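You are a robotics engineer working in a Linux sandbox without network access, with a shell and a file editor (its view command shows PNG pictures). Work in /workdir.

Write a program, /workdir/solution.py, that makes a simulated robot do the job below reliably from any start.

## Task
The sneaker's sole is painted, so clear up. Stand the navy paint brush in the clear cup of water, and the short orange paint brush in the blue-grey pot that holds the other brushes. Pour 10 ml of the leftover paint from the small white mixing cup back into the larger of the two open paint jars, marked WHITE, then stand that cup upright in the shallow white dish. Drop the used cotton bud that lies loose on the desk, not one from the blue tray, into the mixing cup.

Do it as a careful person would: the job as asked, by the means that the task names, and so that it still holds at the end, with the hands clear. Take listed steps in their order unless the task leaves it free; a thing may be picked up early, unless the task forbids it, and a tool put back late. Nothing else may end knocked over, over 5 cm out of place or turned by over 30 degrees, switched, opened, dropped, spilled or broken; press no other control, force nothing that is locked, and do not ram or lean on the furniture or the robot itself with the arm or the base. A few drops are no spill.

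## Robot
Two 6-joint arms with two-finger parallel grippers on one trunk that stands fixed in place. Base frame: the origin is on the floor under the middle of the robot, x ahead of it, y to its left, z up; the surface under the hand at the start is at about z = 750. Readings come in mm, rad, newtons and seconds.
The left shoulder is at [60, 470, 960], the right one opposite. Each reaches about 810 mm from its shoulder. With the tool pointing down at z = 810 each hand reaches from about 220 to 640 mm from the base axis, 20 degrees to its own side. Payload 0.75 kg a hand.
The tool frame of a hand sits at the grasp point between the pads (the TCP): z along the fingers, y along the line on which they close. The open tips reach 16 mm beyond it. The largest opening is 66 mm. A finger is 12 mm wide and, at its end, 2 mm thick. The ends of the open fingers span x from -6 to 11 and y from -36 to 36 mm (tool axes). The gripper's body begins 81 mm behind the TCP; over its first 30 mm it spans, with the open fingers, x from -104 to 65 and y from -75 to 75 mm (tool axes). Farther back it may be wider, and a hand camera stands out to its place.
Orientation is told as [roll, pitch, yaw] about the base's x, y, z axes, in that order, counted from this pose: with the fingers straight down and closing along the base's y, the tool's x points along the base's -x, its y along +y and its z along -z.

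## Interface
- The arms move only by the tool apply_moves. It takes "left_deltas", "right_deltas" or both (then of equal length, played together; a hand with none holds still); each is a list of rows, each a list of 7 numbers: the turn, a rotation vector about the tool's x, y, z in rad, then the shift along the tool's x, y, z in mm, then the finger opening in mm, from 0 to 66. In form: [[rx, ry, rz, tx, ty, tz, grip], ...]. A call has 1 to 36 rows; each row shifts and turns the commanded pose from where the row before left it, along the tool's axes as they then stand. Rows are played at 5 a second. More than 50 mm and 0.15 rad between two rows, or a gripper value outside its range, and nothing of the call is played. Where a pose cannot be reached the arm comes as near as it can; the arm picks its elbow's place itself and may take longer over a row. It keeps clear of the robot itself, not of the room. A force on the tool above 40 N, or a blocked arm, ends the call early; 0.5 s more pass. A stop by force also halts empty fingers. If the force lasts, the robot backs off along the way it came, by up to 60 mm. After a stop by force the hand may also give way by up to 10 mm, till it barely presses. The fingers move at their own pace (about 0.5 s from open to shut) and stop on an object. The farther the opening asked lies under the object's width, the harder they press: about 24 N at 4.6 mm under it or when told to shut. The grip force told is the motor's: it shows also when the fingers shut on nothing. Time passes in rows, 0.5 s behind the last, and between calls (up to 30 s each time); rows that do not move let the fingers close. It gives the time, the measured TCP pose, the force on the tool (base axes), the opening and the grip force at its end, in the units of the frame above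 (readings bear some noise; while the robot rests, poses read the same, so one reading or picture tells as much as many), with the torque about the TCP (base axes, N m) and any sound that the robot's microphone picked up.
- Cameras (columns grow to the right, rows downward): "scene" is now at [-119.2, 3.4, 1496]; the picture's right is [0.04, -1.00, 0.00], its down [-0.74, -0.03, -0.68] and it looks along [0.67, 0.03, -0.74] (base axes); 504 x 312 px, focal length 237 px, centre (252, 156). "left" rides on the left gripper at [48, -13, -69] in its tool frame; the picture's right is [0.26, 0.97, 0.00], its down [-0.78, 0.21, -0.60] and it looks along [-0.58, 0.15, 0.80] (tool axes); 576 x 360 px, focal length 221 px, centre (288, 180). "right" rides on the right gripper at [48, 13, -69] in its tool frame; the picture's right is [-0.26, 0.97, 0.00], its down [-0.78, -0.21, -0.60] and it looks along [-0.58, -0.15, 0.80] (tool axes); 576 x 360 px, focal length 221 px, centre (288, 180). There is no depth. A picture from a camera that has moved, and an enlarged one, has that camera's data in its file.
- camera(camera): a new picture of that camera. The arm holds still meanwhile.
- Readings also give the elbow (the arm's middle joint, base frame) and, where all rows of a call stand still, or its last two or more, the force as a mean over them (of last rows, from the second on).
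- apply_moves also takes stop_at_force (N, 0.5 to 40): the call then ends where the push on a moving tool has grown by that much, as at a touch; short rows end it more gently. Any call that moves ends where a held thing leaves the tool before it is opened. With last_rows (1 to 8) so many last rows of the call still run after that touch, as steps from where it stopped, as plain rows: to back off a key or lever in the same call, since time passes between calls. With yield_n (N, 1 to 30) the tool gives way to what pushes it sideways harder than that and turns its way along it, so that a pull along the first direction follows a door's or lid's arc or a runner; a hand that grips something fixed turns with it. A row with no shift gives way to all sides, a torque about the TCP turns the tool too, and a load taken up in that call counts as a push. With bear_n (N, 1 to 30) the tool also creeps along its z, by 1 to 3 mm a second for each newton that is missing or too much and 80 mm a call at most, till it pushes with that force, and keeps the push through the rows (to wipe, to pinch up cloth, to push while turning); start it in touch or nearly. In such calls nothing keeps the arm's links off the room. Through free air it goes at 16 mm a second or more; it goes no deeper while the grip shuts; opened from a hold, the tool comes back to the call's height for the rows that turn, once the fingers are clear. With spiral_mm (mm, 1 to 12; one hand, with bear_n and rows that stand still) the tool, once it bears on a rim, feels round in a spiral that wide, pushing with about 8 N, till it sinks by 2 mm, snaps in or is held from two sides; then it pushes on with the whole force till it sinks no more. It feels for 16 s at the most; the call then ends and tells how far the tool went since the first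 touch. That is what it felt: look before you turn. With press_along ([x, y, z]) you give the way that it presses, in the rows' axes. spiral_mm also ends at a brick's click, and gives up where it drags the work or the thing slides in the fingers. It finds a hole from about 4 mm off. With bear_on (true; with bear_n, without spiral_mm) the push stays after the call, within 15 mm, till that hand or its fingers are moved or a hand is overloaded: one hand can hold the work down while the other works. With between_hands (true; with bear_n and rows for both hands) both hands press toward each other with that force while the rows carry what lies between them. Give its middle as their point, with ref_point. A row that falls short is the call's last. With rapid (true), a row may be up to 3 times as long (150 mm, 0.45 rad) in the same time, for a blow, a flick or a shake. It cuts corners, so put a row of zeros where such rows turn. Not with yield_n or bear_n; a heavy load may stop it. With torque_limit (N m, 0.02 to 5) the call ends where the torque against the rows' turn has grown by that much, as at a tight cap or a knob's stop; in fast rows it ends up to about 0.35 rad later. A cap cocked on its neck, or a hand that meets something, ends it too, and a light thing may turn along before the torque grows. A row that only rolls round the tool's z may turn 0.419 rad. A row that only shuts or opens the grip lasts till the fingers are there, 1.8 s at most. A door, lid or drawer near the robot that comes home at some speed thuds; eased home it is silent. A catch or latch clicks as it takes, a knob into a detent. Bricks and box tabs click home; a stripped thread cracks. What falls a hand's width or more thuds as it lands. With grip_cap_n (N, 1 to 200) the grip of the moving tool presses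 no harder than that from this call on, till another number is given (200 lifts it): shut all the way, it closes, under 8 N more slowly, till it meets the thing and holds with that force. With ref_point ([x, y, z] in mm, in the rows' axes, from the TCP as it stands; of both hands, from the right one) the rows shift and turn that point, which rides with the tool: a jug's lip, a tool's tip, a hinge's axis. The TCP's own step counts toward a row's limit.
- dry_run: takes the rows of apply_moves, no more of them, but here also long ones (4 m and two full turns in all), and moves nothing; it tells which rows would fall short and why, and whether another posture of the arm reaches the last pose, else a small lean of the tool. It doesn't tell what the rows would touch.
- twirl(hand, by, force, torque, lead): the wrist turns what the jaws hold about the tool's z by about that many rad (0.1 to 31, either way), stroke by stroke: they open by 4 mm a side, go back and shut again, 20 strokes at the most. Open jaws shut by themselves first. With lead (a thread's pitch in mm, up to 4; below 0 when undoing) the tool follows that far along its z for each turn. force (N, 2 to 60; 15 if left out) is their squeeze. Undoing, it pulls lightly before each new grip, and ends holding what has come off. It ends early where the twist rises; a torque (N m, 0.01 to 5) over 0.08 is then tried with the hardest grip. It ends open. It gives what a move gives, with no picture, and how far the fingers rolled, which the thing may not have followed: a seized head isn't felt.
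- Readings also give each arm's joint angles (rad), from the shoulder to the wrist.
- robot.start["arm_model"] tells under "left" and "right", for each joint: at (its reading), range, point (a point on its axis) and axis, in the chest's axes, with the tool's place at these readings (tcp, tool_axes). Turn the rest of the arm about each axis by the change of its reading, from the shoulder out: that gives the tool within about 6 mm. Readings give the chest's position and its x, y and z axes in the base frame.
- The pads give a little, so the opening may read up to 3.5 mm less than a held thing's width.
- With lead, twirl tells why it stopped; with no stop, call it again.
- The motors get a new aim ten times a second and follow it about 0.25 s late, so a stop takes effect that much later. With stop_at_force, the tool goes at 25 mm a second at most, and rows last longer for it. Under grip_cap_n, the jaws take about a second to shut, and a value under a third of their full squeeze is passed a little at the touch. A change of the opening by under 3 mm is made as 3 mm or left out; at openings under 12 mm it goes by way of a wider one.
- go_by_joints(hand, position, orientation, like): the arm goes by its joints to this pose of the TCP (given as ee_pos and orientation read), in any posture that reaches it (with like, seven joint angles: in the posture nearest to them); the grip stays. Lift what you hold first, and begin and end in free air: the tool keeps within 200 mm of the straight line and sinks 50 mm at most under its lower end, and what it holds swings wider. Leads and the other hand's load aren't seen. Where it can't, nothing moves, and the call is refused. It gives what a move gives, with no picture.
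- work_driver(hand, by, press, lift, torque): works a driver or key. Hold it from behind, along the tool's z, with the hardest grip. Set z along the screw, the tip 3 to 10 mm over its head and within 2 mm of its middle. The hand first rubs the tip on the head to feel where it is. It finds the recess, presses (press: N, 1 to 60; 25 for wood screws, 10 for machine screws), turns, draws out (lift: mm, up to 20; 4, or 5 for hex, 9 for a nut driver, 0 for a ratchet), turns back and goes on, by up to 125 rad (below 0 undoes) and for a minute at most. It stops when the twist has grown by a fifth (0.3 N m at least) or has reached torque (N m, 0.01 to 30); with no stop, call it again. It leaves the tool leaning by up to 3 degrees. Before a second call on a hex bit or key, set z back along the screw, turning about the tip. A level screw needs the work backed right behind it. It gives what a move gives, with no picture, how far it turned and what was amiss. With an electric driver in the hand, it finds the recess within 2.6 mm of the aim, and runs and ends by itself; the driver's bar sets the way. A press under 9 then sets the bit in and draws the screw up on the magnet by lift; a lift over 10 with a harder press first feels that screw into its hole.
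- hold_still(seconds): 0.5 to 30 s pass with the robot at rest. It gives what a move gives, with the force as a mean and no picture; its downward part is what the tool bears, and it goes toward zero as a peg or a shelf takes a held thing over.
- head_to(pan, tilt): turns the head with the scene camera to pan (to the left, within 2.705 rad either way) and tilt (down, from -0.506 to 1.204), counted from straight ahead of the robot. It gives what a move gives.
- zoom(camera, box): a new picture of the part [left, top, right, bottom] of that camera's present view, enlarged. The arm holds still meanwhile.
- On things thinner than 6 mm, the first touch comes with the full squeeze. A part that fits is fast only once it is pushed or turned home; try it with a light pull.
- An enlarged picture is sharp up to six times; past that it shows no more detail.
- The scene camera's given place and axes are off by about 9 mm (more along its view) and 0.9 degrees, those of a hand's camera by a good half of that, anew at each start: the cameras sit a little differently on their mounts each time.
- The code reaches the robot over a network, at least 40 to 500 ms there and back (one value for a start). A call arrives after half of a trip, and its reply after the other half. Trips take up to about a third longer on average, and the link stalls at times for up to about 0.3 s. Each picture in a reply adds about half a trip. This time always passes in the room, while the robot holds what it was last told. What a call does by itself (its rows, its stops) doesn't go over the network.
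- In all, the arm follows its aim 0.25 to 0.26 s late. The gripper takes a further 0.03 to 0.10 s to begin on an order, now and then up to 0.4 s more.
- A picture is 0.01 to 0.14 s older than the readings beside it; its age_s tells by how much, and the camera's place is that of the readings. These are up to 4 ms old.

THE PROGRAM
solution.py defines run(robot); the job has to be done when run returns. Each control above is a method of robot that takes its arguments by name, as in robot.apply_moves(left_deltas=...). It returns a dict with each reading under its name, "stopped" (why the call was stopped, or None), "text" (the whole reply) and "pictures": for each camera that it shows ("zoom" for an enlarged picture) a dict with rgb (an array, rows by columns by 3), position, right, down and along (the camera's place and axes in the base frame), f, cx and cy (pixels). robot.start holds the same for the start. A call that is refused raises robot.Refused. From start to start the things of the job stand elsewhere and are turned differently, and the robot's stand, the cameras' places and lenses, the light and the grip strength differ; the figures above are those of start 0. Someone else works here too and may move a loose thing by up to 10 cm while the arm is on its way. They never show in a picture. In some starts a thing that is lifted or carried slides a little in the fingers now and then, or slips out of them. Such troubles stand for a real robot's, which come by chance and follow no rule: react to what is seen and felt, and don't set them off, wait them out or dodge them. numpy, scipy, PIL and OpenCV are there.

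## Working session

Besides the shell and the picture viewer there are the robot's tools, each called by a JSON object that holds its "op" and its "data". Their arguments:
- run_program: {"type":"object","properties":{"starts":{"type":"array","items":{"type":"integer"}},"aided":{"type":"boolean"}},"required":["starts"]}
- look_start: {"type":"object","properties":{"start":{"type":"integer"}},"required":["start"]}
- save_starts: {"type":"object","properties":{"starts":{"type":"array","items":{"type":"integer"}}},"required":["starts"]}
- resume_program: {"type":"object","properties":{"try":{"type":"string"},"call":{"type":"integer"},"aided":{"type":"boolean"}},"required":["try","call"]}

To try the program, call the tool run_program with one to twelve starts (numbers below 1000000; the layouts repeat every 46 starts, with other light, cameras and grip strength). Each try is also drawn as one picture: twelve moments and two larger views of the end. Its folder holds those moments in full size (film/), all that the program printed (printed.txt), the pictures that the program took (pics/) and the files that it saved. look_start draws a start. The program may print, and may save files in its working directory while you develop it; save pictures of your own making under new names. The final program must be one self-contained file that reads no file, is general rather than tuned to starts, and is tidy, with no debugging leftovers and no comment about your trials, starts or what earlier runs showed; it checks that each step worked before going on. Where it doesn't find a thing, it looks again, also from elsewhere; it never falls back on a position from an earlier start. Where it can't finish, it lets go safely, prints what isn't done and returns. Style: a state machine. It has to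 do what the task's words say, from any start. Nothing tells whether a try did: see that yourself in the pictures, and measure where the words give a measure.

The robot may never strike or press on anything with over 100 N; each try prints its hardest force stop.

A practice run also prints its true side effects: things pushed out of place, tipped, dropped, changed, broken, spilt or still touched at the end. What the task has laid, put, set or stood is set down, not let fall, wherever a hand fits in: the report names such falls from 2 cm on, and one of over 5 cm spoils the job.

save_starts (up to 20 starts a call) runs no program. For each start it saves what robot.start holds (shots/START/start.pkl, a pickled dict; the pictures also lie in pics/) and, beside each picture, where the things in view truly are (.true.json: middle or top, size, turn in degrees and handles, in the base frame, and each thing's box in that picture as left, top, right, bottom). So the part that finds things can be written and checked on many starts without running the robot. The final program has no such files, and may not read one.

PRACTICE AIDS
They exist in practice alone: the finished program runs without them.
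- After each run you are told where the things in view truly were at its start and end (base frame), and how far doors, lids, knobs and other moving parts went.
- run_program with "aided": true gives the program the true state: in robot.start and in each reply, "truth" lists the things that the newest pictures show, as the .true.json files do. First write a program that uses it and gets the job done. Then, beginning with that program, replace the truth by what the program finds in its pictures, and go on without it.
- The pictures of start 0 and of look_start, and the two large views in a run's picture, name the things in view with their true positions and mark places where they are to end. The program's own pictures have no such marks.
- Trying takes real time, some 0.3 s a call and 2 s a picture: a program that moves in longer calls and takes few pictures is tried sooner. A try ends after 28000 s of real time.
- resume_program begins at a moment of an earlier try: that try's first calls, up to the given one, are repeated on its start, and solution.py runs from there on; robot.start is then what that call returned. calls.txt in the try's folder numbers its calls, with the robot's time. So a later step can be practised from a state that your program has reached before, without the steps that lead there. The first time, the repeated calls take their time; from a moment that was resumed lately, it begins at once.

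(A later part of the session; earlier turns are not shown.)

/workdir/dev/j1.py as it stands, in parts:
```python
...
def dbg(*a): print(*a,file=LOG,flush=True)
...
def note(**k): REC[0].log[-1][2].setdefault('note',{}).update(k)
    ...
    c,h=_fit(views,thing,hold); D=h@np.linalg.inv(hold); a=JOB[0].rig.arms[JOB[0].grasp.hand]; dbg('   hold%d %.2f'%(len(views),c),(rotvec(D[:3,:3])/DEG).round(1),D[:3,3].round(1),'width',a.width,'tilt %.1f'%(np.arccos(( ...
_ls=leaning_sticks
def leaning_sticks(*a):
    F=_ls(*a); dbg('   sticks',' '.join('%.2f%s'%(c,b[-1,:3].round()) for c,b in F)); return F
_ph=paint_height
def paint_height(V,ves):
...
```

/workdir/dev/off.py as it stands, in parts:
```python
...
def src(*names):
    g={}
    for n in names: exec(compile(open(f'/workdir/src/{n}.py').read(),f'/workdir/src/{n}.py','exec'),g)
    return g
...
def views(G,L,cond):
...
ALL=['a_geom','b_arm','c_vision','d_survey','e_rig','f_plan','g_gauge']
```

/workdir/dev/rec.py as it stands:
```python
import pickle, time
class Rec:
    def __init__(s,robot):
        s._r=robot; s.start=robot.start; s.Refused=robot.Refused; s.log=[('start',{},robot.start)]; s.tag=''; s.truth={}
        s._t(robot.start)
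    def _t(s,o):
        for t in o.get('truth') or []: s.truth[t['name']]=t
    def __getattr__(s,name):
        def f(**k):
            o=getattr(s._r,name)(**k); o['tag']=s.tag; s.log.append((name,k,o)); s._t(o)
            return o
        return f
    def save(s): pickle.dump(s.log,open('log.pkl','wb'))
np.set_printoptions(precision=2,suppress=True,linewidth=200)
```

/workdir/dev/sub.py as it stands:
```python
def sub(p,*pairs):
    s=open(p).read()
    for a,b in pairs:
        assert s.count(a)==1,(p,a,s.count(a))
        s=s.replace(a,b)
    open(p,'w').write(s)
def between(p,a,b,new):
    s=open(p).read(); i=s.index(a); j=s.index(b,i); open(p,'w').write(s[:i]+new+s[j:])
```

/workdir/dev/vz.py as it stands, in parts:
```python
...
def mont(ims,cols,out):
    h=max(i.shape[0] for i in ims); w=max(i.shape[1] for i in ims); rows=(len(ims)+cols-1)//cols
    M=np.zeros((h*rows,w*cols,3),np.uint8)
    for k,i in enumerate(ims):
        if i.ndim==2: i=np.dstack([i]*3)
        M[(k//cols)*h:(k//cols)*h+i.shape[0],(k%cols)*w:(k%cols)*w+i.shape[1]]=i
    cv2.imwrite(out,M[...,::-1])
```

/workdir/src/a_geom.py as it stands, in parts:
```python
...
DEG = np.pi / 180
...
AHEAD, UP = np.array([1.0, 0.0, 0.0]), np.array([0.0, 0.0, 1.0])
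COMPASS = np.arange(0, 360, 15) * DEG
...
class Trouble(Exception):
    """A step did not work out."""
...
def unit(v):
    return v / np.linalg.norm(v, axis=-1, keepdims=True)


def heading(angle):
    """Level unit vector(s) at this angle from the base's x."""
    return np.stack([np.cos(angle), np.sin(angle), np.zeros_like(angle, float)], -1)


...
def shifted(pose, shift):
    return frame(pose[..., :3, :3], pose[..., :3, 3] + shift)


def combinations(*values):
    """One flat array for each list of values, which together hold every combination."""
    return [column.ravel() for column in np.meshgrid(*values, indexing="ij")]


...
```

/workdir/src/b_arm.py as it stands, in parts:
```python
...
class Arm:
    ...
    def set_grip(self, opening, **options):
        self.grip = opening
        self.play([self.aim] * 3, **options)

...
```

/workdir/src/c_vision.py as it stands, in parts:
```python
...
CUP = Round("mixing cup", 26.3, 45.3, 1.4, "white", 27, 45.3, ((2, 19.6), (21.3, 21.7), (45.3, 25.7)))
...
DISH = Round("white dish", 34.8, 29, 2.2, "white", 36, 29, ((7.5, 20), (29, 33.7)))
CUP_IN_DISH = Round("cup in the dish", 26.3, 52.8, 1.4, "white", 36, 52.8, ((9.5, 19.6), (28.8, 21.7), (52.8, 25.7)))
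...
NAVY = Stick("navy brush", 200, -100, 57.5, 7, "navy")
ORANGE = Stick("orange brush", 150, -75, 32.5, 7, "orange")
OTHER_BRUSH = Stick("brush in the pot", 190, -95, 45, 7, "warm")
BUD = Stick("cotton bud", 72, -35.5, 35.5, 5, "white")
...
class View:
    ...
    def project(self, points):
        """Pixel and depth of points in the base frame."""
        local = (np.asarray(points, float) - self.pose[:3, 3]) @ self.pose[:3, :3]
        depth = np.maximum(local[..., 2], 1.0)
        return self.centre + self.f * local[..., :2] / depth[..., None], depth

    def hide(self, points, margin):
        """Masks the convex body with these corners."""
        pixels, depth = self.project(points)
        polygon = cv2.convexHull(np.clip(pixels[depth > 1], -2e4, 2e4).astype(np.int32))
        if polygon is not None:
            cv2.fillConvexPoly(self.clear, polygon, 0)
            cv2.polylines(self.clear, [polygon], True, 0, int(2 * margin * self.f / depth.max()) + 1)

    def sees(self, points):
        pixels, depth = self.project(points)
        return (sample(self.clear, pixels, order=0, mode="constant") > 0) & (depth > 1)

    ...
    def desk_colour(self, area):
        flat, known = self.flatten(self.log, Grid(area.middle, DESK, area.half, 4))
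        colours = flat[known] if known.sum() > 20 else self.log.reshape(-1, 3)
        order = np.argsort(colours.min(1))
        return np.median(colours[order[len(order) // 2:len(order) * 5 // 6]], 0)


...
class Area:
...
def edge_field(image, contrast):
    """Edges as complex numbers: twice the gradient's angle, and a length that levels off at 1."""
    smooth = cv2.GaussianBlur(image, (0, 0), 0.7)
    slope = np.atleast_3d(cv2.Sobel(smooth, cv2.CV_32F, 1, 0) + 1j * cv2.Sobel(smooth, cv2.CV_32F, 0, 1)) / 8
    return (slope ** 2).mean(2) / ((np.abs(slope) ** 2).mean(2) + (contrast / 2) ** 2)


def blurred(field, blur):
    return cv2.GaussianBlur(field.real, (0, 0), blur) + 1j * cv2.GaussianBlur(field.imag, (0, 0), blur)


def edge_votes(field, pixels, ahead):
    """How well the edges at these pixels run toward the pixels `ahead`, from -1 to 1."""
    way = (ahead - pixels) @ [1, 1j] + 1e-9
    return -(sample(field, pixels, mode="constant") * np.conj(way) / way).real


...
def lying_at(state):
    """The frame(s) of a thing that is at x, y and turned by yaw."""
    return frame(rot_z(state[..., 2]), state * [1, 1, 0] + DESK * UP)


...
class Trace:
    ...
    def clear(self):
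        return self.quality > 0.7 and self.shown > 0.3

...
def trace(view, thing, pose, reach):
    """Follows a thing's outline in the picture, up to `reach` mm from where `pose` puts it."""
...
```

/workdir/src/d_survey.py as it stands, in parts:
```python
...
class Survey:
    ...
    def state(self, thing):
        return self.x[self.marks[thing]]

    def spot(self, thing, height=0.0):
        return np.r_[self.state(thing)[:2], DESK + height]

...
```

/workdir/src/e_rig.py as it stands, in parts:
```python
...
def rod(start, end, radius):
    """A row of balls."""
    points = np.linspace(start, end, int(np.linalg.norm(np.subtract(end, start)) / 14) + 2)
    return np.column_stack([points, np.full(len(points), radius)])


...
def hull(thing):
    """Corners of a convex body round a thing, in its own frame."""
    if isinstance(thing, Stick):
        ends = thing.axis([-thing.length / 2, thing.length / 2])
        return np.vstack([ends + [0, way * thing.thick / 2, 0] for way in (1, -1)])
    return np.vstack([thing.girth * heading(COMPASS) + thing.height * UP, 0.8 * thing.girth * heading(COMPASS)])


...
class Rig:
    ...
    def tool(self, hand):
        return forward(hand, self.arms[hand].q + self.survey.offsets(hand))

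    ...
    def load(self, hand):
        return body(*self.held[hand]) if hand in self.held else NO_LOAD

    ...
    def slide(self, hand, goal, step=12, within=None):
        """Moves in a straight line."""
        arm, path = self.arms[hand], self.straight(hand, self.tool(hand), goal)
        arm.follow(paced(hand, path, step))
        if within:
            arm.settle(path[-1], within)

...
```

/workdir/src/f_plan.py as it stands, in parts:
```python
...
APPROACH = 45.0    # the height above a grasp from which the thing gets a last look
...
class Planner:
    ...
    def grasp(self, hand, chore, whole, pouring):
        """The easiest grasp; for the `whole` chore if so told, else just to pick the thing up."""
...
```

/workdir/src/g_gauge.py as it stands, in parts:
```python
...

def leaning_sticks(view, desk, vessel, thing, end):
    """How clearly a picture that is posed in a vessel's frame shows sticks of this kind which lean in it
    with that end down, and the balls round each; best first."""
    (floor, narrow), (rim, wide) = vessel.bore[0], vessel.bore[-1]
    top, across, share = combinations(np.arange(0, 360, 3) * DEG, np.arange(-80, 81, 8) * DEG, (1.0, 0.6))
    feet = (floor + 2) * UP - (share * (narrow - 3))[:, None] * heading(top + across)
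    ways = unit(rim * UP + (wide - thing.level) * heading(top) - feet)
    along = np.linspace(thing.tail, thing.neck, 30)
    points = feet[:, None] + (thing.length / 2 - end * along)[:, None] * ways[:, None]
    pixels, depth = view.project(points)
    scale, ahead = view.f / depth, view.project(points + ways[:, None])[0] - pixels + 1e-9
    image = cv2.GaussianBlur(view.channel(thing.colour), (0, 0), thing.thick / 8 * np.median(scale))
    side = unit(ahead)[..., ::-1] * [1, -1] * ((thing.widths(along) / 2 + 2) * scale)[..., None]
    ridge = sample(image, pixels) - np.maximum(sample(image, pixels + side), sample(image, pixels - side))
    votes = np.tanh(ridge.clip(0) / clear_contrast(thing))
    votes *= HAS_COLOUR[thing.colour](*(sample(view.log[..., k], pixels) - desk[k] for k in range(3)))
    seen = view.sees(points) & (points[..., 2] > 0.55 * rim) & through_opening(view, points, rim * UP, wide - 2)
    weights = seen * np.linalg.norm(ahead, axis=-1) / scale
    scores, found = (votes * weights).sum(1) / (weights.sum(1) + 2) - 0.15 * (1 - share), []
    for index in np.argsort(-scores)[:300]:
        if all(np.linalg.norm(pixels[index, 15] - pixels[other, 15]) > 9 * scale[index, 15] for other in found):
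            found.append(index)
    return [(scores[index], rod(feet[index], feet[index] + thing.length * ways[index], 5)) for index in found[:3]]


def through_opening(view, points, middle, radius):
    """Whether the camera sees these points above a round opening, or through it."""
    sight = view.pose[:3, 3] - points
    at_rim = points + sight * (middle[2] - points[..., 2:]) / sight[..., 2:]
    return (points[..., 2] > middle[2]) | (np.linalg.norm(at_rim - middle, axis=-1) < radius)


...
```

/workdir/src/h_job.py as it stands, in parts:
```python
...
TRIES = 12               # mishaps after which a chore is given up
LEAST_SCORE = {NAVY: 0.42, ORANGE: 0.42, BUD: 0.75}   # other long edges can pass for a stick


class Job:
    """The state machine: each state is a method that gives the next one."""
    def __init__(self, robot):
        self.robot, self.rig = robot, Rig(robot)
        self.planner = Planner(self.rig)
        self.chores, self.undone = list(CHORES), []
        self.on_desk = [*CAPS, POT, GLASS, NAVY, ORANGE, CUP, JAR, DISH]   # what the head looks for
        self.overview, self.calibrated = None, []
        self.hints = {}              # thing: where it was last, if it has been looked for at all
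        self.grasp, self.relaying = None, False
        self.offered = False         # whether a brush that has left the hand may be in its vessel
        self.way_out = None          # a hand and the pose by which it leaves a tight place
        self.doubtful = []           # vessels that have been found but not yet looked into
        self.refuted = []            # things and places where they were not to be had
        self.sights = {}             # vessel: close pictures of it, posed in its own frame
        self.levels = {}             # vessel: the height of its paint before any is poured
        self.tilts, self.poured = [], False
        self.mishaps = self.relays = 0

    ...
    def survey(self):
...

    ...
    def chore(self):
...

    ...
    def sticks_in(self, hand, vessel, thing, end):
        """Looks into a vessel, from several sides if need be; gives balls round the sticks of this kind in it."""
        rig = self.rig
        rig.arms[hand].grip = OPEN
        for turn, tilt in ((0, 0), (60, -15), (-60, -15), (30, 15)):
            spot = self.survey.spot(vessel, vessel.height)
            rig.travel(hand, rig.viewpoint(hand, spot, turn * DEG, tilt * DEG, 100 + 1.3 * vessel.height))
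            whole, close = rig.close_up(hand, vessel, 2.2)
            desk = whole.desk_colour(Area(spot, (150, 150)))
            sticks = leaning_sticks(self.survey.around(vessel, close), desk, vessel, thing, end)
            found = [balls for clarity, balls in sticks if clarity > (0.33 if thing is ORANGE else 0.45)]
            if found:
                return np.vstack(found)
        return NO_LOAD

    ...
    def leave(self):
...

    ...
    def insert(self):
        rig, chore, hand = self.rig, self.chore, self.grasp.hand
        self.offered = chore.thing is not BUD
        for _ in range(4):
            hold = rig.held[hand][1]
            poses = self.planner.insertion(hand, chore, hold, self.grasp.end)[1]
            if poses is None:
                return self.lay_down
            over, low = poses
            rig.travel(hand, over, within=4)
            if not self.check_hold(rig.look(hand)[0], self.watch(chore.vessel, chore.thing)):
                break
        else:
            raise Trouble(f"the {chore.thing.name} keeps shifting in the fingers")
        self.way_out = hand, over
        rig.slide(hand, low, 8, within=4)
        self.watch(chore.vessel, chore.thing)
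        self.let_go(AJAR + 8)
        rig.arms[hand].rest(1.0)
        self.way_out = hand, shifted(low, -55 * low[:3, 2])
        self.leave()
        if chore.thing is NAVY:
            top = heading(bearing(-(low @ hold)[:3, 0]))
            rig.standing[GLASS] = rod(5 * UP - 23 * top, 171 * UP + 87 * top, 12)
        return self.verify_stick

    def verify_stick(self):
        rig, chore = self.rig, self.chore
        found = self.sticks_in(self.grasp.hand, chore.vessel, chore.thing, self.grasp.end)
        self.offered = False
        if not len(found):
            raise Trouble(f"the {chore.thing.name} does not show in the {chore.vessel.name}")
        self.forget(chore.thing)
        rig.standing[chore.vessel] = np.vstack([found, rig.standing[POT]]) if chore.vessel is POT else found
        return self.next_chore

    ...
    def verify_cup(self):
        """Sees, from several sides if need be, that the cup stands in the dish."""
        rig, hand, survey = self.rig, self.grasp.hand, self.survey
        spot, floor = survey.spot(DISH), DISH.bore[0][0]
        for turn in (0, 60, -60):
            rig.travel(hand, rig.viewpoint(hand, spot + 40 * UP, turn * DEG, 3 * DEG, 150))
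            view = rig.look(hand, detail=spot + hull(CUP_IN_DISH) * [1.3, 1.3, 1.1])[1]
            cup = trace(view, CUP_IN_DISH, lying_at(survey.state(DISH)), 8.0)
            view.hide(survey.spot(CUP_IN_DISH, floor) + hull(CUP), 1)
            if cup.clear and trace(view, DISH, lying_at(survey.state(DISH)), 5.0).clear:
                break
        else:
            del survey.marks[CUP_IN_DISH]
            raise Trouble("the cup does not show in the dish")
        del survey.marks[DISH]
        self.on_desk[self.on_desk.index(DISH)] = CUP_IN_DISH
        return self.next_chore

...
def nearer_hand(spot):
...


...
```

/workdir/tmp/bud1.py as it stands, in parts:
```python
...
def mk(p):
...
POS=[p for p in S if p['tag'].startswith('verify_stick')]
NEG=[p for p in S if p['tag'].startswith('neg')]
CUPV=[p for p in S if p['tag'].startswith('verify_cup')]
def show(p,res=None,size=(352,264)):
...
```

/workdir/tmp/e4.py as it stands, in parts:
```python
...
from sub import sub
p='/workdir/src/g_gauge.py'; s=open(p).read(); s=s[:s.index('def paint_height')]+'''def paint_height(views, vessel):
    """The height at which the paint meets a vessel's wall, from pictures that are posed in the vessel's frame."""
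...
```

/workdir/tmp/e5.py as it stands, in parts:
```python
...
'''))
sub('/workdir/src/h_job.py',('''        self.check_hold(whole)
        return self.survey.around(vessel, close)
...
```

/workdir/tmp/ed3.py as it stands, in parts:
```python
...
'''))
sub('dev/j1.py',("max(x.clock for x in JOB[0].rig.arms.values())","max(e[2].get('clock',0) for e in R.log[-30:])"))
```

```bash
cd /workdir && cat > tmp/e.py <<'E'
from sub import sub
sub('src/g_gauge.py',('''def leaning_sticks(view, desk, vessel, thing, end):
    """How clearly a picture that is posed in a vessel's frame shows sticks of this kind which lean in it
''','''def leaning_brushes(view, desk, vessel, thing, end):
    """How clearly a picture that is posed in a vessel's frame shows brushes of this kind which lean in it
'''),('''def through_opening(''','''def leaning_bud(view, vessel):
    """The same for the bud.  It is as pale as the cup, but only its stem has straight edges that cross the rim."""
    (floor, narrow), (rim, wide) = vessel.bore[0], vessel.bore[-1]
    view.hide(np.vstack([narrow * heading(COMPASS) + height * UP for height in (floor, floor + 8)]), 1)   # the paint
    top, back, aside = combinations(np.arange(0, 360, 2) * DEG, (-6, 4, 14), np.arange(-14, 15, 2))
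    outward, around = heading(top), heading(top + np.pi / 2)
    feet = (floor + 3) * UP - back[:, None] * outward + aside[:, None] * around
    rests = rim * UP + (wide - 1) * outward
    ways = unit(rests - feet)
    points = feet[:, None] + np.linspace(12, 62, 26)[:, None] * ways[:, None]
    pixels, depth = view.project(points)
    scale, ahead = view.f / depth, view.project(points + ways[:, None])[0] - pixels + 1e-9
    across, field = unit(ahead)[..., ::-1] * [1, -1], blurred(edge_field(view.log, 0.03), 0.7)
    edges = [pixels + way * across * scale[..., None] for way in (-1.2, 1.2)]
    votes = np.mean([edge_votes(field, edge, edge + ahead) for edge in edges], 0)
    seen = view.sees(points) & through_opening(view, points, rim * UP, wide - 2)
    weights = seen * np.linalg.norm(ahead, axis=-1) / scale
    crossing = (across[:, -1] * unit(view.project(rests + around)[0] - view.project(rests)[0])).sum(1)
    scores = (votes * weights).sum(1) / (weights.sum(1) + 3) * crossing ** 2
    best = scores.argmax()
    return [(scores[best], rod(feet[best], feet[best] + BUD.length * ways[best], 5))]


def through_opening('''))
sub('src/h_job.py',('''            desk = whole.desk_colour(Area(spot, (150, 150)))
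            sticks = leaning_sticks(self.survey.around(vessel, close), desk, vessel, thing, end)
            found = [balls for clarity, balls in sticks if clarity > (0.33 if thing is ORANGE else 0.45)]
''','''            view, desk = self.survey.around(vessel, close), whole.desk_colour(Area(spot, (150, 150)))
            sticks = leaning_bud(view, vessel) if thing is BUD else leaning_brushes(view, desk, vessel, thing, end)
            found = [balls for clarity, balls in sticks if clarity > LEAST_CLARITY[thing]]
'''),('''   # other long edges can pass for a stick
''','''   # other long edges can pass for a stick
LEAST_CLARITY = {NAVY: 0.45, ORANGE: 0.33, OTHER_BRUSH: 0.45, BUD: 0.22}   # of a stick that leans in a vessel
'''),('self.offered = chore.thing is not BUD','self.offered = True'),('whether a brush that has left','whether a stick that has left'))
sub('dev/j1.py',('''_ls=leaning_sticks
def leaning_sticks(*a):
    F=_ls(*a); dbg('   sticks',' '.join('%.2f%s'%(c,b[-1,:3].round()) for c,b in F)); return F
''','''def _logged(f):
    def g(*a):
        F=f(*a); dbg('   sticks',' '.join('%.2f%s'%(c,b[-1,:3].round()) for c,b in F)); return F
    return g
leaning_brushes,leaning_bud=_logged(leaning_brushes),_logged(leaning_bud)
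'''))
E
./py tmp/e.py; cat > tmp/bud4.py <<'E'
exec(open('tmp/bud1.py').read().split("if __name__")[0])
def bud(p):
    v=mk(p); v.clear=v.clear.copy(); return leaning_bud(v,CUP_IN_DISH)[0]
R=sorted([(bud(p),p) for p in POS],key=lambda x:x[0][0]); N=sorted([(bud(p),p) for p in NEG+CUPV],key=lambda x:-x[0][0])
print(' POS',np.round([r[0][0] for r in R[:16]],2),'med %.2f'%R[38][0][0]); print(' NEG',np.round([r[0][0] for r in N[:16]],2),flush=True)
mont([show(p,r) for r,p in R[:10]],5,'tmp/a.png')
E
./py tmp/bud4.py; grep -n 'leaning_sticks\|"white"' src/*.py | cut -c1-150; grep -B8 -A14 'left the tool' runs/052_start106/dbg.txt | cut -c1-150; grep -A3 -B3 "== recover\|== search" runs/052_start140/dbg.txt | cut -c1-150 | head -40
```

```text
 POS [0.16 0.21 0.21 0.23 0.23 0.23 0.25 0.27 0.27 0.28 0.29 0.3  0.31 0.31 0.31 0.32] med 0.51
 NEG [0.15 0.15 0.14 0.11 0.11 0.11 0.11 0.11 0.1  0.1  0.09 0.09 0.09 0.09 0.08 0.07]
src/c_vision.py:46:        if self.colour == "white":
src/c_vision.py:53:        along, ends = np.linspace(self.tail + 5, self.neck - 5, 24), 4 * (self.colour != "white")
src/c_vision.py:59:CUP = Round("mixing cup", 26.3, 45.3, 1.4, "white", 27, 45.3, ((2, 19.6), (21.3, 21.7), (45.3, 25.7)))
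src/c_vision.py:60:JAR = Round("white paint jar", 18.75, 42.3, 1.8, "white", 21, 42.3, ((31.3, 19.9), (31.7, 18.3), (42.3, 18.1)))
src/c_vision.py:61:DISH = Round("white dish", 34.8, 29, 2.2, "white", 36, 29, ((7.5, 20), (29, 33.7)))
src/c_vision.py:62:CUP_IN_DISH = Round("cup in the dish", 26.3, 52.8, 1.4, "white", 36, 52.8, ((9.5, 19.6), (28.8, 21.7), (52.8, 25.7)))
src/c_vision.py:69:BUD = Stick("cotton bud", 72, -35.5, 35.5, 5, "white")
src/c_vision.py:72:    "white": lambda r, g, b: (g > -0.6) & (abs(r - g) < 0.07) & (abs(b - g) < 0.14),
src/c_vision.py:83:    "white": (0.33, 0.34, 0.33), "water": (0.6, 0.4, 0), "slate": (0.2, 0.4, 0.4), "yellow": (0, 0, 1),
src/c_vision.py:91:    return {"white": 0.035, "water": 0.05}.get(thing.colour, 0.15)
src/c_vision.py:376:    image = np.dstack([view.channel("white"), np.float32((np.ptp(tint, axis=2) < 0.25) & (tint.min(2) > -0.8))])
src/c_vision.py:417:    strip, known = view.flatten(np.dstack([image, view.channel("white")]),
src/h_job.py:76:                if (thing.colour == "white") == pale and thing not in survey.marks:
   sticks 0.40[ 4. 33. 64.] 0.38[-30.  17.  67.] 0.36[-22. -25.  64.]
   look l 0mm *cupd 1.00/1.0 +0 [0.1 0.1]
   sticks 0.52[-22. -25.  63.] 0.36[-12.  31.  63.] 0.29[32. -9. 64.]
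   grasp left  tilt 29 bank 10 skew 10 -1
== pick:bud t=536 call 319
   look l 0mm *bud 0.94/1.0 +0 [2.1 3.8]
   touch 1.0
   touch 1.2
   !! Trouble('the left arm was stopped: stopped in row 2 (left hand): the held thing left the tool; the commanded pose is now the measured one')
== recover:bud t=578 call 348
== look_over:bud t=582 call 350
   pot [ 509 -224] water [459 -63] jar [385 161] cupd [403 410]
== search:bud t=588 call 358 cotton bud
   buds 0.91[554.  25.] 0.56[545. -22.] 0.56[386.  50.]
   look l 2mm  +1 
   buds 0.91[551.  26.]
   grasp left  tilt 40 bank 0 skew 20 -1
== pick:bud t=600 call 362
   look l 0mm *bud 0.98/1.0 +0 [ 3.3 -0.4]
   touch 0.8
   shut: width 3.6 force [ 5.8 -3.   4.4] toe z 1.4
   hold1 0.58 [0.  1.4 0. ] [-2.2  0.   0.3] width 3.6 
== insert:bud t=630 call 382
== inspect_pot:navy t=178 call 101
   look r 2mm *pot 0.94/1.0 +1 [-0.6 -1. ]
   sticks 0.79[-72.   3. 169.] 0.74[-72.  -7. 169.] 0.55[-61.  -2. 184.]
== search:navy t=185 call 105 cotton bud
   buds 0.88[558.  14.] 0.57[ 489. -104.] 0.54[519. -70.] 0.52[ 528. -111.] 0.52[ 653. -104.] 0.52[629. 408.]
   look l 2mm  +1 
   buds 0.94[560.  15.]
```

View /workdir/tmp/a.png

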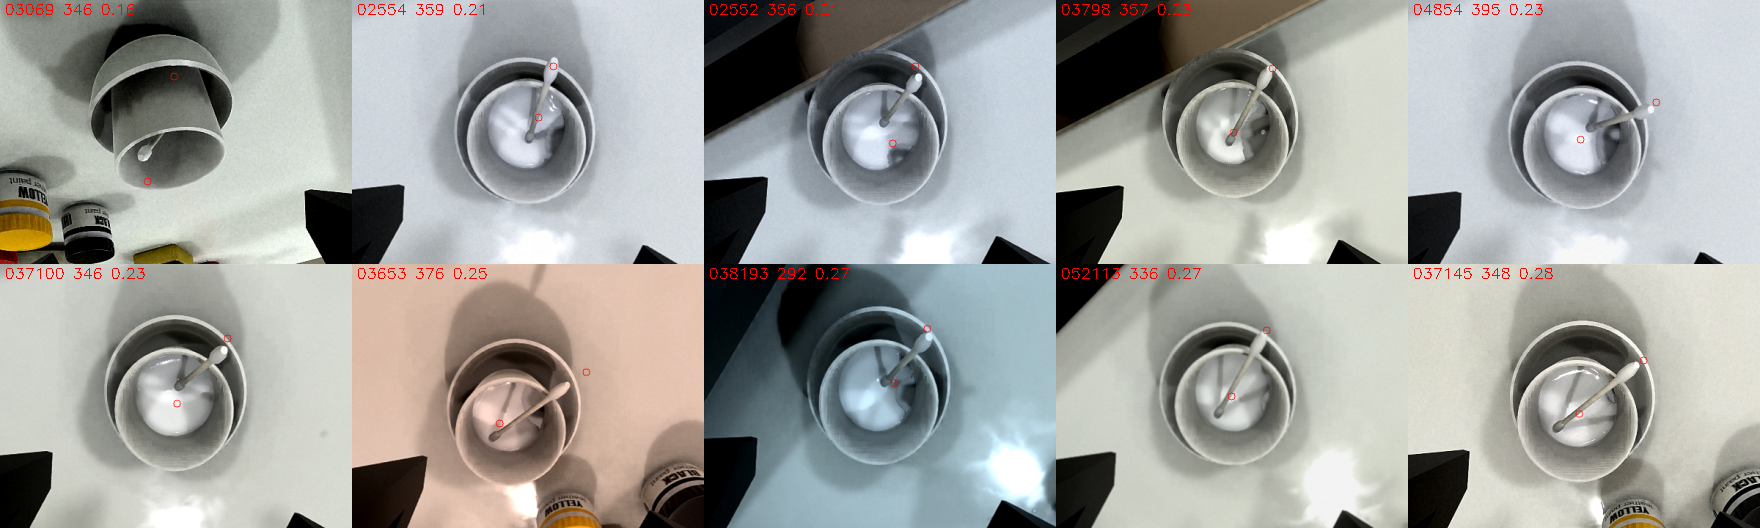

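```bash
cd /workdir && sed -n 1,345p src/e_rig.py
```

```text
# ---------------------------------------------------------------------------- seeing and moving among the things

PARKED = {hand: frame(tool_axes(0), [300, 470 * side, 1050]) for hand, side in SIDE.items()}
NO_LOAD = np.zeros((0, 4))
PLATFORM_EDGE, PLATFORM_TOP = 182.0, 832.0   # of the slab that the arms stand on; it overhangs the desk
PLATFORM = np.array([[PLATFORM_EDGE - 1e5, 0, 1e5, 0, PLATFORM_TOP],   # as a huge cylinder, and the arms' feet on it
                     *([x, y, 100, 0, z] for x, y, z in map(shoulder, SIDE))])


def hand_balls(hand, opening):
    """Balls (x, y, z, radius) that cover a gripper in its tool frame; the first four are the fingers' ends."""
    half, side = opening / 2, SIDE[hand]
    fingers = [(2, way * (half + y), z, r) for y, z, r in ((1, 11, 6), (3, 0, 8), (7, -17, 13), (12, -40, 19),
                                                           (14, -65, 22)) for way in (1, -1)]
    rail = [(x, y, -92, 15) for x in (-12, 12) for y in (-61, -41, 41, 61)]
    case = [(0, 15, -103, 30), (0, -15, -103, 30), (50, -13 * side, -75, 15), (38, -13 * side, -100, 20),
            (-86, 0, -116, 34), (-50, 0, -118, 27), (0, 0, -135, 42), (0, 0, -170, 38)]
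    return np.array(fingers + rail + case, float)


def rod(start, end, radius):
    """A row of balls."""
    points = np.linspace(start, end, int(np.linalg.norm(np.subtract(end, start)) / 14) + 2)
    return np.column_stack([points, np.full(len(points), radius)])


ANY_BRUSHES = np.vstack([rod(30 * way + 100 * UP, 72 * way + 170 * UP, 12) for way in heading(COMPASS[::2])])


def body(thing, pose):
    """Balls that cover a stick or the mixing cup."""
    if isinstance(thing, Stick):
        return rod(*place(pose, thing.axis([-thing.length / 2, thing.length / 2])), 4)
    return rod(*place(pose, [22 * UP, 30 * UP]), thing.girth)


def hull(thing):
    """Corners of a convex body round a thing, in its own frame."""
    if isinstance(thing, Stick):
        ends = thing.axis([-thing.length / 2, thing.length / 2])
        return np.vstack([ends + [0, way * thing.thick / 2, 0] for way in (1, -1)])
    return np.vstack([thing.girth * heading(COMPASS) + thing.height * UP, 0.8 * thing.girth * heading(COMPASS)])


def clutter_columns(view):
    """Upright cylinders (x, y, radius, foot, top) wherever the picture allows for something that stands."""
    tint = cv2.GaussianBlur(view.log, (0, 0), 1.5) - view.desk_colour(WORK_AREA)
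    cloth = tint[..., 2] - tint[..., 1] > 0.35
    solid = ((np.ptp(tint, axis=2) > 0.3) | (tint.max(2) < -0.85)) & ~cloth
    solid = cv2.morphologyEx(solid.astype(np.uint8), cv2.MORPH_CLOSE, np.ones((3, 3)))
    solid = cv2.morphologyEx(solid, cv2.MORPH_OPEN, cv2.getStructuringElement(cv2.MORPH_ELLIPSE, (15, 15)))
    heights = np.arange(8, 110, 10)
    grids = [Grid([492, 0], DESK + height, (253, 640), 12) for height in heights]
    filled = np.array([view.flatten(solid, grid)[0] > 0 for grid in grids])
    counts = np.maximum(np.cumprod(filled, 0).sum(0), (np.cumprod(filled[2:], 0).sum(0) + 2) * filled[2] * filled[3])
    rows, columns = np.nonzero(counts)
    return np.column_stack([grids[0].point(rows, columns)[:, :2], np.full((len(rows), 2), [8, DESK]),
                            DESK + heights[counts[rows, columns] - 1] + 2])


def unseen_columns():
    """The same over the back of the desk, where white things would go unnoticed, and taller beyond the picture."""
    x, y = combinations(np.arange(200.0, 881, 40), np.arange(-840, 841, 40))
    beyond = (x > 780) | (np.abs(y) > 670)
    columns = np.column_stack([x, y, np.full((len(x), 2), [28, DESK]), DESK + np.where(beyond, 240, 105)])
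    return columns[beyond | (x > 520)]


class Rig:
    """The robot, with what it knows of its own errors and of the desk."""

    def __init__(self, robot):
        self.robot = robot
        self.arms = {hand: Arm(robot, hand) for hand in SIDE}
        self.survey = Survey()
        self.clutter, self.unseen = np.zeros((0, 5)), unseen_columns()
        self.standing = {POT: ANY_BRUSHES}   # vessel: balls round what stands in it, from its foot
        self.held = {}                       # hand: a thing and its pose in the tool frame
        self.shunned = []                    # tool poses at which something went wrong
        self.wide = None

    # -------- where things are

    def tool(self, hand):
        return forward(hand, self.arms[hand].q + self.survey.offsets(hand))

    def joints(self, hand, pose):
        """The readings at which the tool truly has this pose."""
        return inverse(hand, pose) - self.survey.offsets(hand)

    def load(self, hand):
        return body(*self.held[hand]) if hand in self.held else NO_LOAD

    def holds_cup(self, hand):
        return hand in self.held and self.held[hand][0] is CUP

    def obstacles(self, ignore=()):
        """Upright cylinders round everything on the desk."""
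        parts = [PLATFORM, self.clutter, self.unseen]
        for thing in self.survey.marks:
            if thing in ignore:
                continue
            spot = self.survey.spot(thing)
            if isinstance(thing, Round):
                parts.append([[*spot[:2], thing.girth, DESK, DESK + thing.height]])
                balls = self.standing.get(thing, NO_LOAD) + np.r_[spot, 0]
            else:
                balls = body(thing, lying_at(self.survey.state(thing)))
            parts.append(np.column_stack([balls[:, [0, 1, 3]], balls[:, 2] - balls[:, 3], balls[:, 2] + balls[:, 3]]))
        return np.vstack(parts)

    def balls(self, hand, q, opening):
        """Balls round the hand and the forearm at these readings."""
        tool, _, points = chain(hand, q + self.survey.offsets(hand))
        own = hand_balls(hand, opening)
        forearm = np.column_stack([np.linspace(points[3], points[2], 5), np.full(5, 42)])
        return tool, np.vstack([np.column_stack([place(tool, own[:, :3]), own[:, 3]]), forearm])

    def clearance(self, hand, q, obstacles, opening=None, load=NO_LOAD):
        """Least distance of the arm and its load from the obstacles and, but for the fingers, from the desk."""
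        tool, balls = self.balls(hand, q, self.arms[hand].grip if opening is None else opening)
        above_desk = (balls[10:, 2] - balls[10:, 3]).min() - DESK
        balls = np.vstack([balls, np.column_stack([place(tool, load[:, :3]), load[:, 3]])])
        return min(above_desk, distance_to(balls, obstacles))

    def crowding(self, hand, path, obstacles, opening, load=NO_LOAD):
        """A cost for how near the arm comes to the obstacles; infinite if too near."""
        least = np.inf
        for q in path:
            least = min(least, self.clearance(hand, q, obstacles, opening, load))
            if least < 3:
                return np.inf
        return 5 * max(0, 1 - least / 28) ** 2

    def easiest(self, hand, costs, poses, surcharge):
        """Cost and index of the best of some options, each a row of tool poses; (inf, None) if none will do.

        To an option's own cost come those for nearing the joints' ends or a shunned pose, for a
        stretched elbow, at which friction reads as a large force, and `surcharge(index, joints)`.
        """
        paths = self.joints(hand, poses)
        room = joint_room(paths).min(1)
        costs = costs + 2 * np.clip(1 - room / 0.35, 0, 1) ** 2 + 20 * np.clip(0.95 - paths[..., 2].min(1), 0, 1) ** 2
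        for pose in self.shunned:
            apart = np.linalg.norm(poses[..., :3, :] - pose[:3], axis=-2) @ [1.5, 1.5, 1.5, 1 / 100]
            costs += 5 * np.clip(1 - apart.min(1) / 2, 0, 1)
        costs[(room < 0.02) | (np.abs(np.diff(paths, axis=1)).max((1, 2), initial=0) > 1.5)] = np.inf
        best, patience = (np.inf, None), 200
        for index in np.argsort(costs):
            if costs[index] >= best[0] or patience == 0:
                break
            total = costs[index] + surcharge(index, paths[index])
            patience -= best[1] is not None
            if total < best[0]:
                best = (total, index)
        return best

    # -------- moving

    def straight(self, hand, start, end):
        distance, angle = gap(start, end)
        shares = np.linspace(0, 1, int(max(distance / 15, angle / 0.08)) + 2)
        return [self.joints(hand, pose) for pose in between(start, end, shares)]

    def leg(self, hand, start, end, level):
        """The joint path between two poses: straight for the tool if that is kept `level` or does not turn."""
        if level or gap(start, end)[1] < 0.01:
            return np.array(self.straight(hand, start, end))
        first, last = self.joints(hand, start), self.joints(hand, end)
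        return np.linspace(first, last, int(np.abs(last - first).max() / 0.07) + 2)

    def raised(self, hand, pose, height):
        """The pose lifted to that height, and drawn toward the shoulder as far as the reach demands."""
        inward = unit((shoulder(hand) - pose[:3, 3]) * [1, 1, 0])
        for back in range(0, 240, 15):
            lifted = shifted(pose, UP * max(height - pose[2, 3], 0) + inward * back)
            if self.joints(hand, lifted)[2] > JOINT_LOW[2]:
                return lifted
        return pose

    def detours(self, start, goal, level):
        """A spread of poses round the way from start to goal; `level` ones are only turned about the vertical."""
        chance = np.random.default_rng(len(self.shunned))
        for pose in between(start, goal, chance.random(150)):
            turn = chance.normal(size=3) * (1.5 * UP if level else 0.5)
            yield frame(rot(turn) @ pose[:3, :3], pose[:3, 3] + 70 * (chance.normal(size=3) + UP))

    def route(self, hand, goal, level=False):
        """A short joint path to the goal that keeps well clear of everything, by A* over a few stops."""
        start, obstacles, load = self.tool(hand), self.obstacles(), self.load(hand)

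        def room(q):
            tool = forward(hand, q + self.survey.offsets(hand))
            lowest = min([place(tool, TIP * [0, 0, 1])[2], *(place(tool, load[:, :3])[:, 2] - load[:, 3])])
            return min(self.clearance(hand, q, obstacles, load=load), lowest - DESK), tool[:3, 3]

        ends = [room(self.joints(hand, pose)) for pose in (start, goal)]
        least = min(0.0, *(joint_room(self.joints(hand, pose)) for pose in (start, goal))) - 0.05

        def toll(path):
            """What a path costs for being tight; near a tight end it may be as tight as that end."""
            if joint_room(path).min() < least or np.abs(np.diff(path, axis=0)).max() > 0.45:
                return np.inf
            worst = 0.0
            for free, spot in map(room, path):
                wanted = min(30, *(there - 3 + 0.15 * np.linalg.norm(spot - end) for there, end in ends))
                worst = max(worst, (wanted - free) / max(wanted, 12))
                if worst > 0.7:
                    return np.inf
            return 8 * worst

        stops = [start, goal] + [self.raised(hand, pose, height) for pose in (start, goal)
                                 for height in (850, 900, 960, 1030, 1120) if height > pose[2, 3] + 15]
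        stops += itertools.islice((pose for pose in self.detours(start, goal, level) if joint_room(
            self.joints(hand, pose)) > 0.05 and room(self.joints(hand, pose))[0] > 30), 40)
        joints = self.joints(hand, np.array(stops))
        apart = np.linalg.norm(joints[:, None] - joints, axis=2) + 0.15
        queue, ways = [(0.0, 0.0, 0, 0, True)], {}
        while queue and 1 not in ways:
            estimate, cost, stop, before, checked = heapq.heappop(queue)
            if stop in ways or cost == np.inf:
                continue
            path = self.leg(hand, stops[before], stops[stop], level)
            if checked:
                ways[stop] = [*ways.get(before, []), *path]
                for other in range(len(stops)):
                    further = cost + apart[stop, other]
                    heapq.heappush(queue, (further + apart[other, 1], further, other, stop, False))
            else:
                extra = toll(path)
                heapq.heappush(queue, (estimate + extra, cost + extra, stop, before, True))
        if 1 not in ways:
            self.shunned.append(goal)
            raise Trouble(f"no clear way for the {hand} arm")
        return ways[1]

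    def travel(self, hand, goal, within=None):
        """Moves round what is in the way, with the other arm parked and a held cup kept upright."""
        self.park(next(other for other in SIDE if other != hand))
        self.drive(hand, goal, within)

    def drive(self, hand, goal, within=None):
        arm, level = self.arms[hand], self.holds_cup(hand)
        path = self.route(hand, goal, level)
        arm.follow(paced(hand, path, 16 if level else 32))
        if within:
            arm.settle(path[-1], within)

    def slide(self, hand, goal, step=12, within=None):
        """Moves in a straight line."""
        arm, path = self.arms[hand], self.straight(hand, self.tool(hand), goal)
        arm.follow(paced(hand, path, step))
        if within:
            arm.settle(path[-1], within)

    def is_parked(self, hand):
        return gap(self.arms[hand].pose, PARKED[hand])[0] < 60

    def park(self, hand):
        if self.is_parked(hand):
            return
        goal = forward(hand, inverse(hand, PARKED[hand]) + self.survey.offsets(hand))
        if self.holds_cup(hand):
            self.drive(hand, frame(self.held[hand][1][:3, :3].T, goal[:3, 3]))
        else:
            self.drive(hand, goal)
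            self.arms[hand].go_afresh(PARKED[hand])

    # -------- looking

    def enlarged(self, camera, view, points, most=6.0):
        """A new picture of the part of `view` that holds these points."""
        pixels, size = view.project(points)[0], np.array(view.rgb.shape[1::-1], float)
        half = size / 2 * np.clip((np.ptp(pixels, axis=0) / size).max(), 1 / most, 1)
        middle = np.clip((pixels.min(0) + pixels.max(0)) / 2, half, size - half)
        box = np.round(np.r_[middle - half, middle + half], 1).tolist()
        return View(self.robot.zoom(camera=camera, box=box)["pictures"]["zoom"])

    def head_view(self, area, height=60):
        """The head's picture of an area up to that height, pieced together from enlarged ones."""
        wide = self.wide
        pixels, size = wide.project(area.corners(height))[0], np.array(wide.rgb.shape[1::-1])
        low, high = np.maximum(pixels.min(0), 0), np.minimum(pixels.max(0), size)
        tile = size / np.clip(round(900 / wide.f), 3, 5)
        counts = np.ceil((high - low) / tile - 0.1).clip(1).astype(int)
        origin = np.clip((low + high - counts * tile) / 2, 0, np.maximum(size - counts * tile, 0)).round()
        tiles = [[self.robot.zoom(camera="scene", box=np.r_[origin + tile * [i, j], origin + tile * [i + 1, j + 1]]
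                                  .round(1).tolist())["pictures"]["zoom"] for i in range(counts[0])]
                 for j in range(counts[1])]
        view = View({**tiles[0][0], "rgb": np.vstack([np.hstack([tile["rgb"] for tile in row]) for row in tiles])})
        shot = self.survey.new_shot("head", view.pose)
        view.pose = self.survey.camera(shot)[0]
        view.hide(np.column_stack(combinations((0, PLATFORM_EDGE), (-600, 600), PLATFORM_TOP)), 0)
        for hand, arm in self.arms.items():
            for *middle, radius in self.balls(hand, arm.q, arm.grip)[1]:
                pixel, depth = view.project(middle)
                centre = pixel.clip(-2e4, 2e4).astype(int).tolist()
                cv2.circle(view.clear, centre, int(view.f * (radius + 7) / depth), 0, -1)
        return shot, view

    def hiding(self, hand, q, points):
        """The share of these points that the arm hides from the head."""
        balls, eye = self.balls(hand, q, 0)[1], self.wide.pose[:3, 3]
        passing = np.linalg.norm(np.cross(unit(points - eye)[:, None], balls[:, :3] - eye), axis=2)
        return (passing < balls[:, 3] + 7).any(1).mean()

    def picture(self, hand):
        """The arm's readings at rest and the picture of its camera."""
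        self.arms[hand].rest()
        return self.arms[hand].q, View(self.robot.camera(camera=hand)["pictures"][hand])

    def mask_fingers(self, hand, view, opening):
        own = view.posed(self.survey.mount(hand))
        for side in (1, -1):
            own.hide(finger_corners(opening, side), 1.5)

    def mask_hand(self, hand, view):
        """Masks the fingers and what they hold."""
        self.mask_fingers(hand, view, self.arms[hand].width)
        if hand in self.held:
            thing, hold = self.held[hand]
            view.posed(self.survey.mount(hand)).hide(place(hold, hull(thing)), 2)

    def mask_things(self, view):
        """Masks the opaque vessels and what stands in them, whose edges can pass for a stick."""
        for thing in self.survey.marks:
            if isinstance(thing, Round) and thing is not GLASS:
                corners = np.vstack([hull(thing), self.standing.get(thing, NO_LOAD)[:, :3]])
                view.hide(self.survey.spot(thing) + corners, 4)
        return view

    def look(self, hand, target=None, detail=None, most=3.0):
        """Looks with a hand's camera, also closer at the points `detail`; a `target` in view has to show clearly."""
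        q, view = self.picture(hand)
        shot = self.survey.new_shot(hand, q)
        view.pose = self.survey.camera(shot)[0]
        views = [view] if detail is None else [view, self.enlarged(hand, view, detail, most)]
        for view in views:
            self.mask_hand(hand, view)
        seen = self.survey.absorb(shot, views, self.survey.landmarks(), 7.0, target)
        if target and seen[target].missing:
            raise Missing(target)
        return views

    def close_up(self, hand, vessel, most=3.0):
```

```bash
cd /workdir && cat > tmp/e.py <<'E'
from sub import sub
sub('src/h_job.py',('''        found = self.sticks_in(self.grasp.hand, chore.vessel, chore.thing, self.grasp.end)
''','''        hand = nearer_hand(self.survey.spot(chore.vessel)) if chore.thing is BUD else self.grasp.hand
        found = self.sticks_in(hand, chore.vessel, chore.thing, self.grasp.end)
'''),('BUD: 0.22}','BUD: 0.2}'))
E
./py tmp/e.py
cat > tmp/dish1.py <<'E'
from off import *
G=src(*ALL); globals().update({k:v for k,v in G.items() if not k.startswith('__')})
for d in sorted(glob.glob('runs/05[12]*/log.pkl')+glob.glob('runs/048*/log.pkl')+glob.glob('runs/037*/log.pkl')):
    r=d.split('/')[1]; L=load(r); o=[]
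    for v in views(G,L,lambda t,n,k:n=='zoom' and k['camera']!='scene' and (t.startswith('examine') or t.startswith('verify_cup'))):
        st=v.note['marks'].get('white dish')
        if st is None: continue
        px=v.project(np.r_[st[:2],780])[0]
        if np.abs(px-[288,180]).max()>110: continue
        c=trace(v,CUP_IN_DISH,lying_at(st),8.); v.hide(np.r_[st[:2],757.5]+hull(CUP),1); e=trace(v,DISH,lying_at(st),5.)
        o.append('%s %.2f/%.1f d%.2f/%.1f%s'%(v.tag[0],c.quality,c.shift,e.quality,e.shown,'*'*(c.clear and e.clear)))
    print(r,' | '.join(o))
E
./py tmp/dish1.py
```

```text
Traceback (most recent call last):
  File "/workdir/tmp/dish1.py", line 11, in <module>
    o.append('%s %.2f/%.1f d%.2f/%.1f%s'%(v.tag[0],c.quality,c.shift,e.quality,e.shown,'*'*(c.clear and e.clear)))
                                                                                       ~~~^^~~~~~~~~~~~~~~~~~~~~
TypeError: can't multiply sequence by non-int of type 'numpy.bool'
```

```bash
cd /workdir && sed -i "s/'\*'\*(c.clear and e.clear)/'*'*int(c.clear and e.clear)/" tmp/dish1.py && ./py tmp/dish1.py
```

```text
037_start100 e 0.75/7.9 d1.00/0.6* | e 0.69/7.9 d0.99/0.6 | e 0.63/8.0 d0.98/0.6 | v 0.99/2.4 d1.00/0.6*
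037_start102 e 0.67/8.0 d1.00/0.6 | e 0.58/7.9 d1.00/0.6 | e 0.47/7.8 d0.97/0.6 | v 0.99/3.2 d1.00/0.6*
037_start103 e 0.64/8.0 d0.97/0.6 | e 0.59/7.9 d0.99/0.6 | e 0.63/8.0 d0.98/0.6 | v 0.99/3.6 d1.00/0.6*
037_start145 e 0.69/7.5 d1.00/0.6 | e 0.60/7.6 d0.99/0.6 | e 0.73/7.6 d0.95/0.6* | v 0.99/2.9 d1.00/0.6*
037_start193 e 0.74/7.6 d1.00/0.6* | e 0.68/7.7 d1.00/0.6 | e 0.67/8.0 d0.99/0.6 | v 1.00/1.2 d0.99/0.6*
037_start92 e 0.76/7.6 d0.99/0.6* | e 0.67/8.0 d0.98/0.6 | e 0.71/8.0 d0.99/0.6* | v 0.99/2.2 d1.00/0.6*
037_start93 e 0.70/7.9 d0.99/0.6 | e 0.64/7.5 d1.00/0.6 | e 0.57/8.0 d0.94/0.6 | v 0.99/1.6 d1.00/0.6*
037_start94 e 0.62/7.9 d0.98/0.6 | e 0.33/7.1 d0.32/0.6 | e 0.47/7.9 d0.13/0.6 | e 0.67/7.6 d0.95/0.6 | e 0.63/8.0 d0.98/0.6 | e 0.67/7.9 d1.00/0.6 | v 0.99/3.9 d1.00/0.6*
037_start95 e 0.68/7.8 d0.99/0.6 | e 0.58/8.0 d0.99/0.6 | e 0.57/8.0 d0.97/0.6 | v 0.99/1.7 d1.00/0.6*
037_start96 e 0.69/7.8 d0.99/0.6 | e 0.61/7.9 d0.99/0.6 | e 0.63/7.9 d0.98/0.6 | v 0.99/2.4 d1.00/0.6*
037_start97 e 0.67/7.7 d0.99/0.6 | e 0.57/7.8 d0.99/0.6 | e 0.62/7.8 d0.99/0.6 | v 0.99/2.4 d1.00/0.6*
037_start98 e 0.72/7.7 d1.00/0.6* | e 0.58/7.0 d0.99/0.6 | e 0.79/7.7 d0.94/0.6* | v 0.99/2.3 d0.95/0.6*
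048_start100 e 0.73/7.9 d1.00/0.6* | e 0.70/8.0 d0.99/0.6 | e 0.64/8.0 d0.98/0.6 | v 0.99/2.8 d1.00/0.6*
048_start101 e 0.63/7.6 d0.99/0.6 | e 0.64/7.9 d1.00/0.6 | e 0.63/7.9 d0.98/0.6 | v 1.00/1.9 d0.99/0.6*
048_start149 e 0.67/7.7 d0.96/0.6 | e 0.69/8.0 d1.00/0.6 | e 0.71/8.0 d0.97/0.6* | v 0.99/3.4 d1.00/0.6*
048_start54 e 0.71/7.9 d1.00/0.6* | e 0.61/7.7 d0.99/0.6 | e 0.64/8.0 d0.98/0.6 | v 0.99/5.4 d1.00/0.6*
048_start59 e 0.70/7.7 d0.99/0.6 | e 0.65/7.7 d1.00/0.6 | e 0.61/7.9 d0.98/0.6 | v 1.00/1.6 d1.00/0.6*
048_start68 e 0.67/7.8 d1.00/0.6 | e 0.67/8.0 d0.99/0.6 | e 0.64/8.0 d0.99/0.6 | v 0.99/3.4 d1.00/0.6*
051_start143 e 0.72/7.7 d0.99/0.6* | e 0.59/8.0 d0.98/0.6 | e 0.68/7.9 d1.00/0.6 | v 0.99/2.2 d0.99/0.6*
051_start191 e 0.72/7.4 d1.00/0.6* | e 0.65/7.7 d0.99/0.6 | e 0.75/7.9 d0.99/0.6* | v 0.99/1.9 d1.00/0.6*
051_start239 e 0.74/7.9 d1.00/0.6* | e 0.64/7.9 d1.00/0.6 | e 0.60/8.0 d0.98/0.6 | v 0.99/3.1 d0.99/0.6*
051_start278 e 0.61/7.9 d0.99/0.6 | e 0.56/8.0 d0.98/0.6 | e 0.63/8.0 d0.99/0.6 | v 0.99/3.1 d1.00/0.6*
051_start285 e 0.75/7.6 d1.00/0.6* | e 0.64/7.9 d1.00/0.6 | e 0.53/7.9 d0.98/0.6 | v 1.00/1.4 d0.99/0.6*
052_start106 e 0.71/8.0 d0.99/0.6* | e 0.71/7.6 d0.98/0.6* | e 0.71/7.9 d1.00/0.6* | v 1.00/3.4 d1.00/0.6*
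052_start113 e 0.65/7.7 d0.99/0.6 | e 0.60/7.7 d0.99/0.6 | e 0.50/7.9 d0.92/0.6 | v 0.99/5.0 d1.00/0.6*
052_start120 e 0.74/7.8 d1.00/0.6* | e 0.66/8.0 d1.00/0.6 | e 0.53/8.0 d0.96/0.6 | v 1.00/1.6 d1.00/0.6*
052_start140 e 0.62/7.6 d0.98/0.6 | e 0.27/3.7 d0.17/0.6 | e 0.38/7.3 d0.19/0.6 | e 0.76/7.2 d0.97/0.6* | e 0.62/7.6 d0.96/0.6 | e 0.61/7.9 d0.98/0.6 | v 1.00/3.6 d0.99/0.6*
052_start149 e 0.68/7.7 d0.96/0.6 | e 0.69/8.0 d0.99/0.6 | e 0.70/8.0 d0.96/0.6* | v 0.99/2.3 d1.00/0.6*
052_start278 e 0.63/7.9 d0.99/0.6 | e 0.57/8.0 d0.98/0.6 | e 0.63/7.9 d0.99/0.6 | v 0.99/0.7 d1.00/0.6*
052_start54 e 0.71/7.9 d1.00/0.6* | e 0.64/7.8 d0.99/0.6 | e 0.66/8.0 d0.97/0.6 | v 0.99/2.8 d1.00/0.6*
052_start59 e 0.69/8.0 d0.99/0.6 | e 0.67/7.9 d1.00/0.6 | e 0.60/8.0 d0.97/0.6 | v 1.00/3.3 d1.00/0.6*
052_start68 e 0.67/7.7 d1.00/0.6 | e 0.67/8.0 d0.99/0.6 | e 0.69/7.9 d0.99/0.6 | v 0.99/4.1 d1.00/0.6*
052_start83 e 0.69/8.0 d1.00/0.6 | e 0.65/7.9 d1.00/0.6 | e 0.61/7.9 d0.96/0.6 | v 1.00/3.3 d1.00/0.6*
```

```bash
cd /workdir && cat > tmp/e.py <<'E'
from sub import sub
sub('src/h_job.py',('''            if cup.clear and trace(view, DISH, lying_at(survey.state(DISH)), 5.0).clear:
''','''            dish = trace(view, DISH, lying_at(survey.state(DISH)), 5.0)
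            if dish.clear and cup.clear and cup.quality > 0.88:   # the dish's rim half passes for the cup's
'''))
E
./py tmp/e.py; cat > dev/k3.py <<'E'


_insert=Job.insert; LOST=set()
def insert(self):
    t=self.chore.thing
    if t in (ORANGE,BUD) and t not in LOST:
        LOST.add(t); self.offered=True; hand=self.grasp.hand
        self.rig.slide(hand,shifted(self.rig.tool(hand),-(APPROACH-5)*UP),8); self.way_out=hand,shifted(self.rig.tool(hand),APPROACH*UP)
        arm=self.rig.arms[hand]; arm.set_grip(16); self.leave(); arm.set_grip(0)
        raise Trouble('(test) let go of the '+t.name)
    return _insert(self)
Job.insert=insert
E
grep -n "^APPROACH" src/*.py; ./mk dev/rec.py dev/j1.py dev/k3.py
```

```text
src/f_plan.py:22:APPROACH = 45.0    # the height above a grasp from which the thing gets a last look
```

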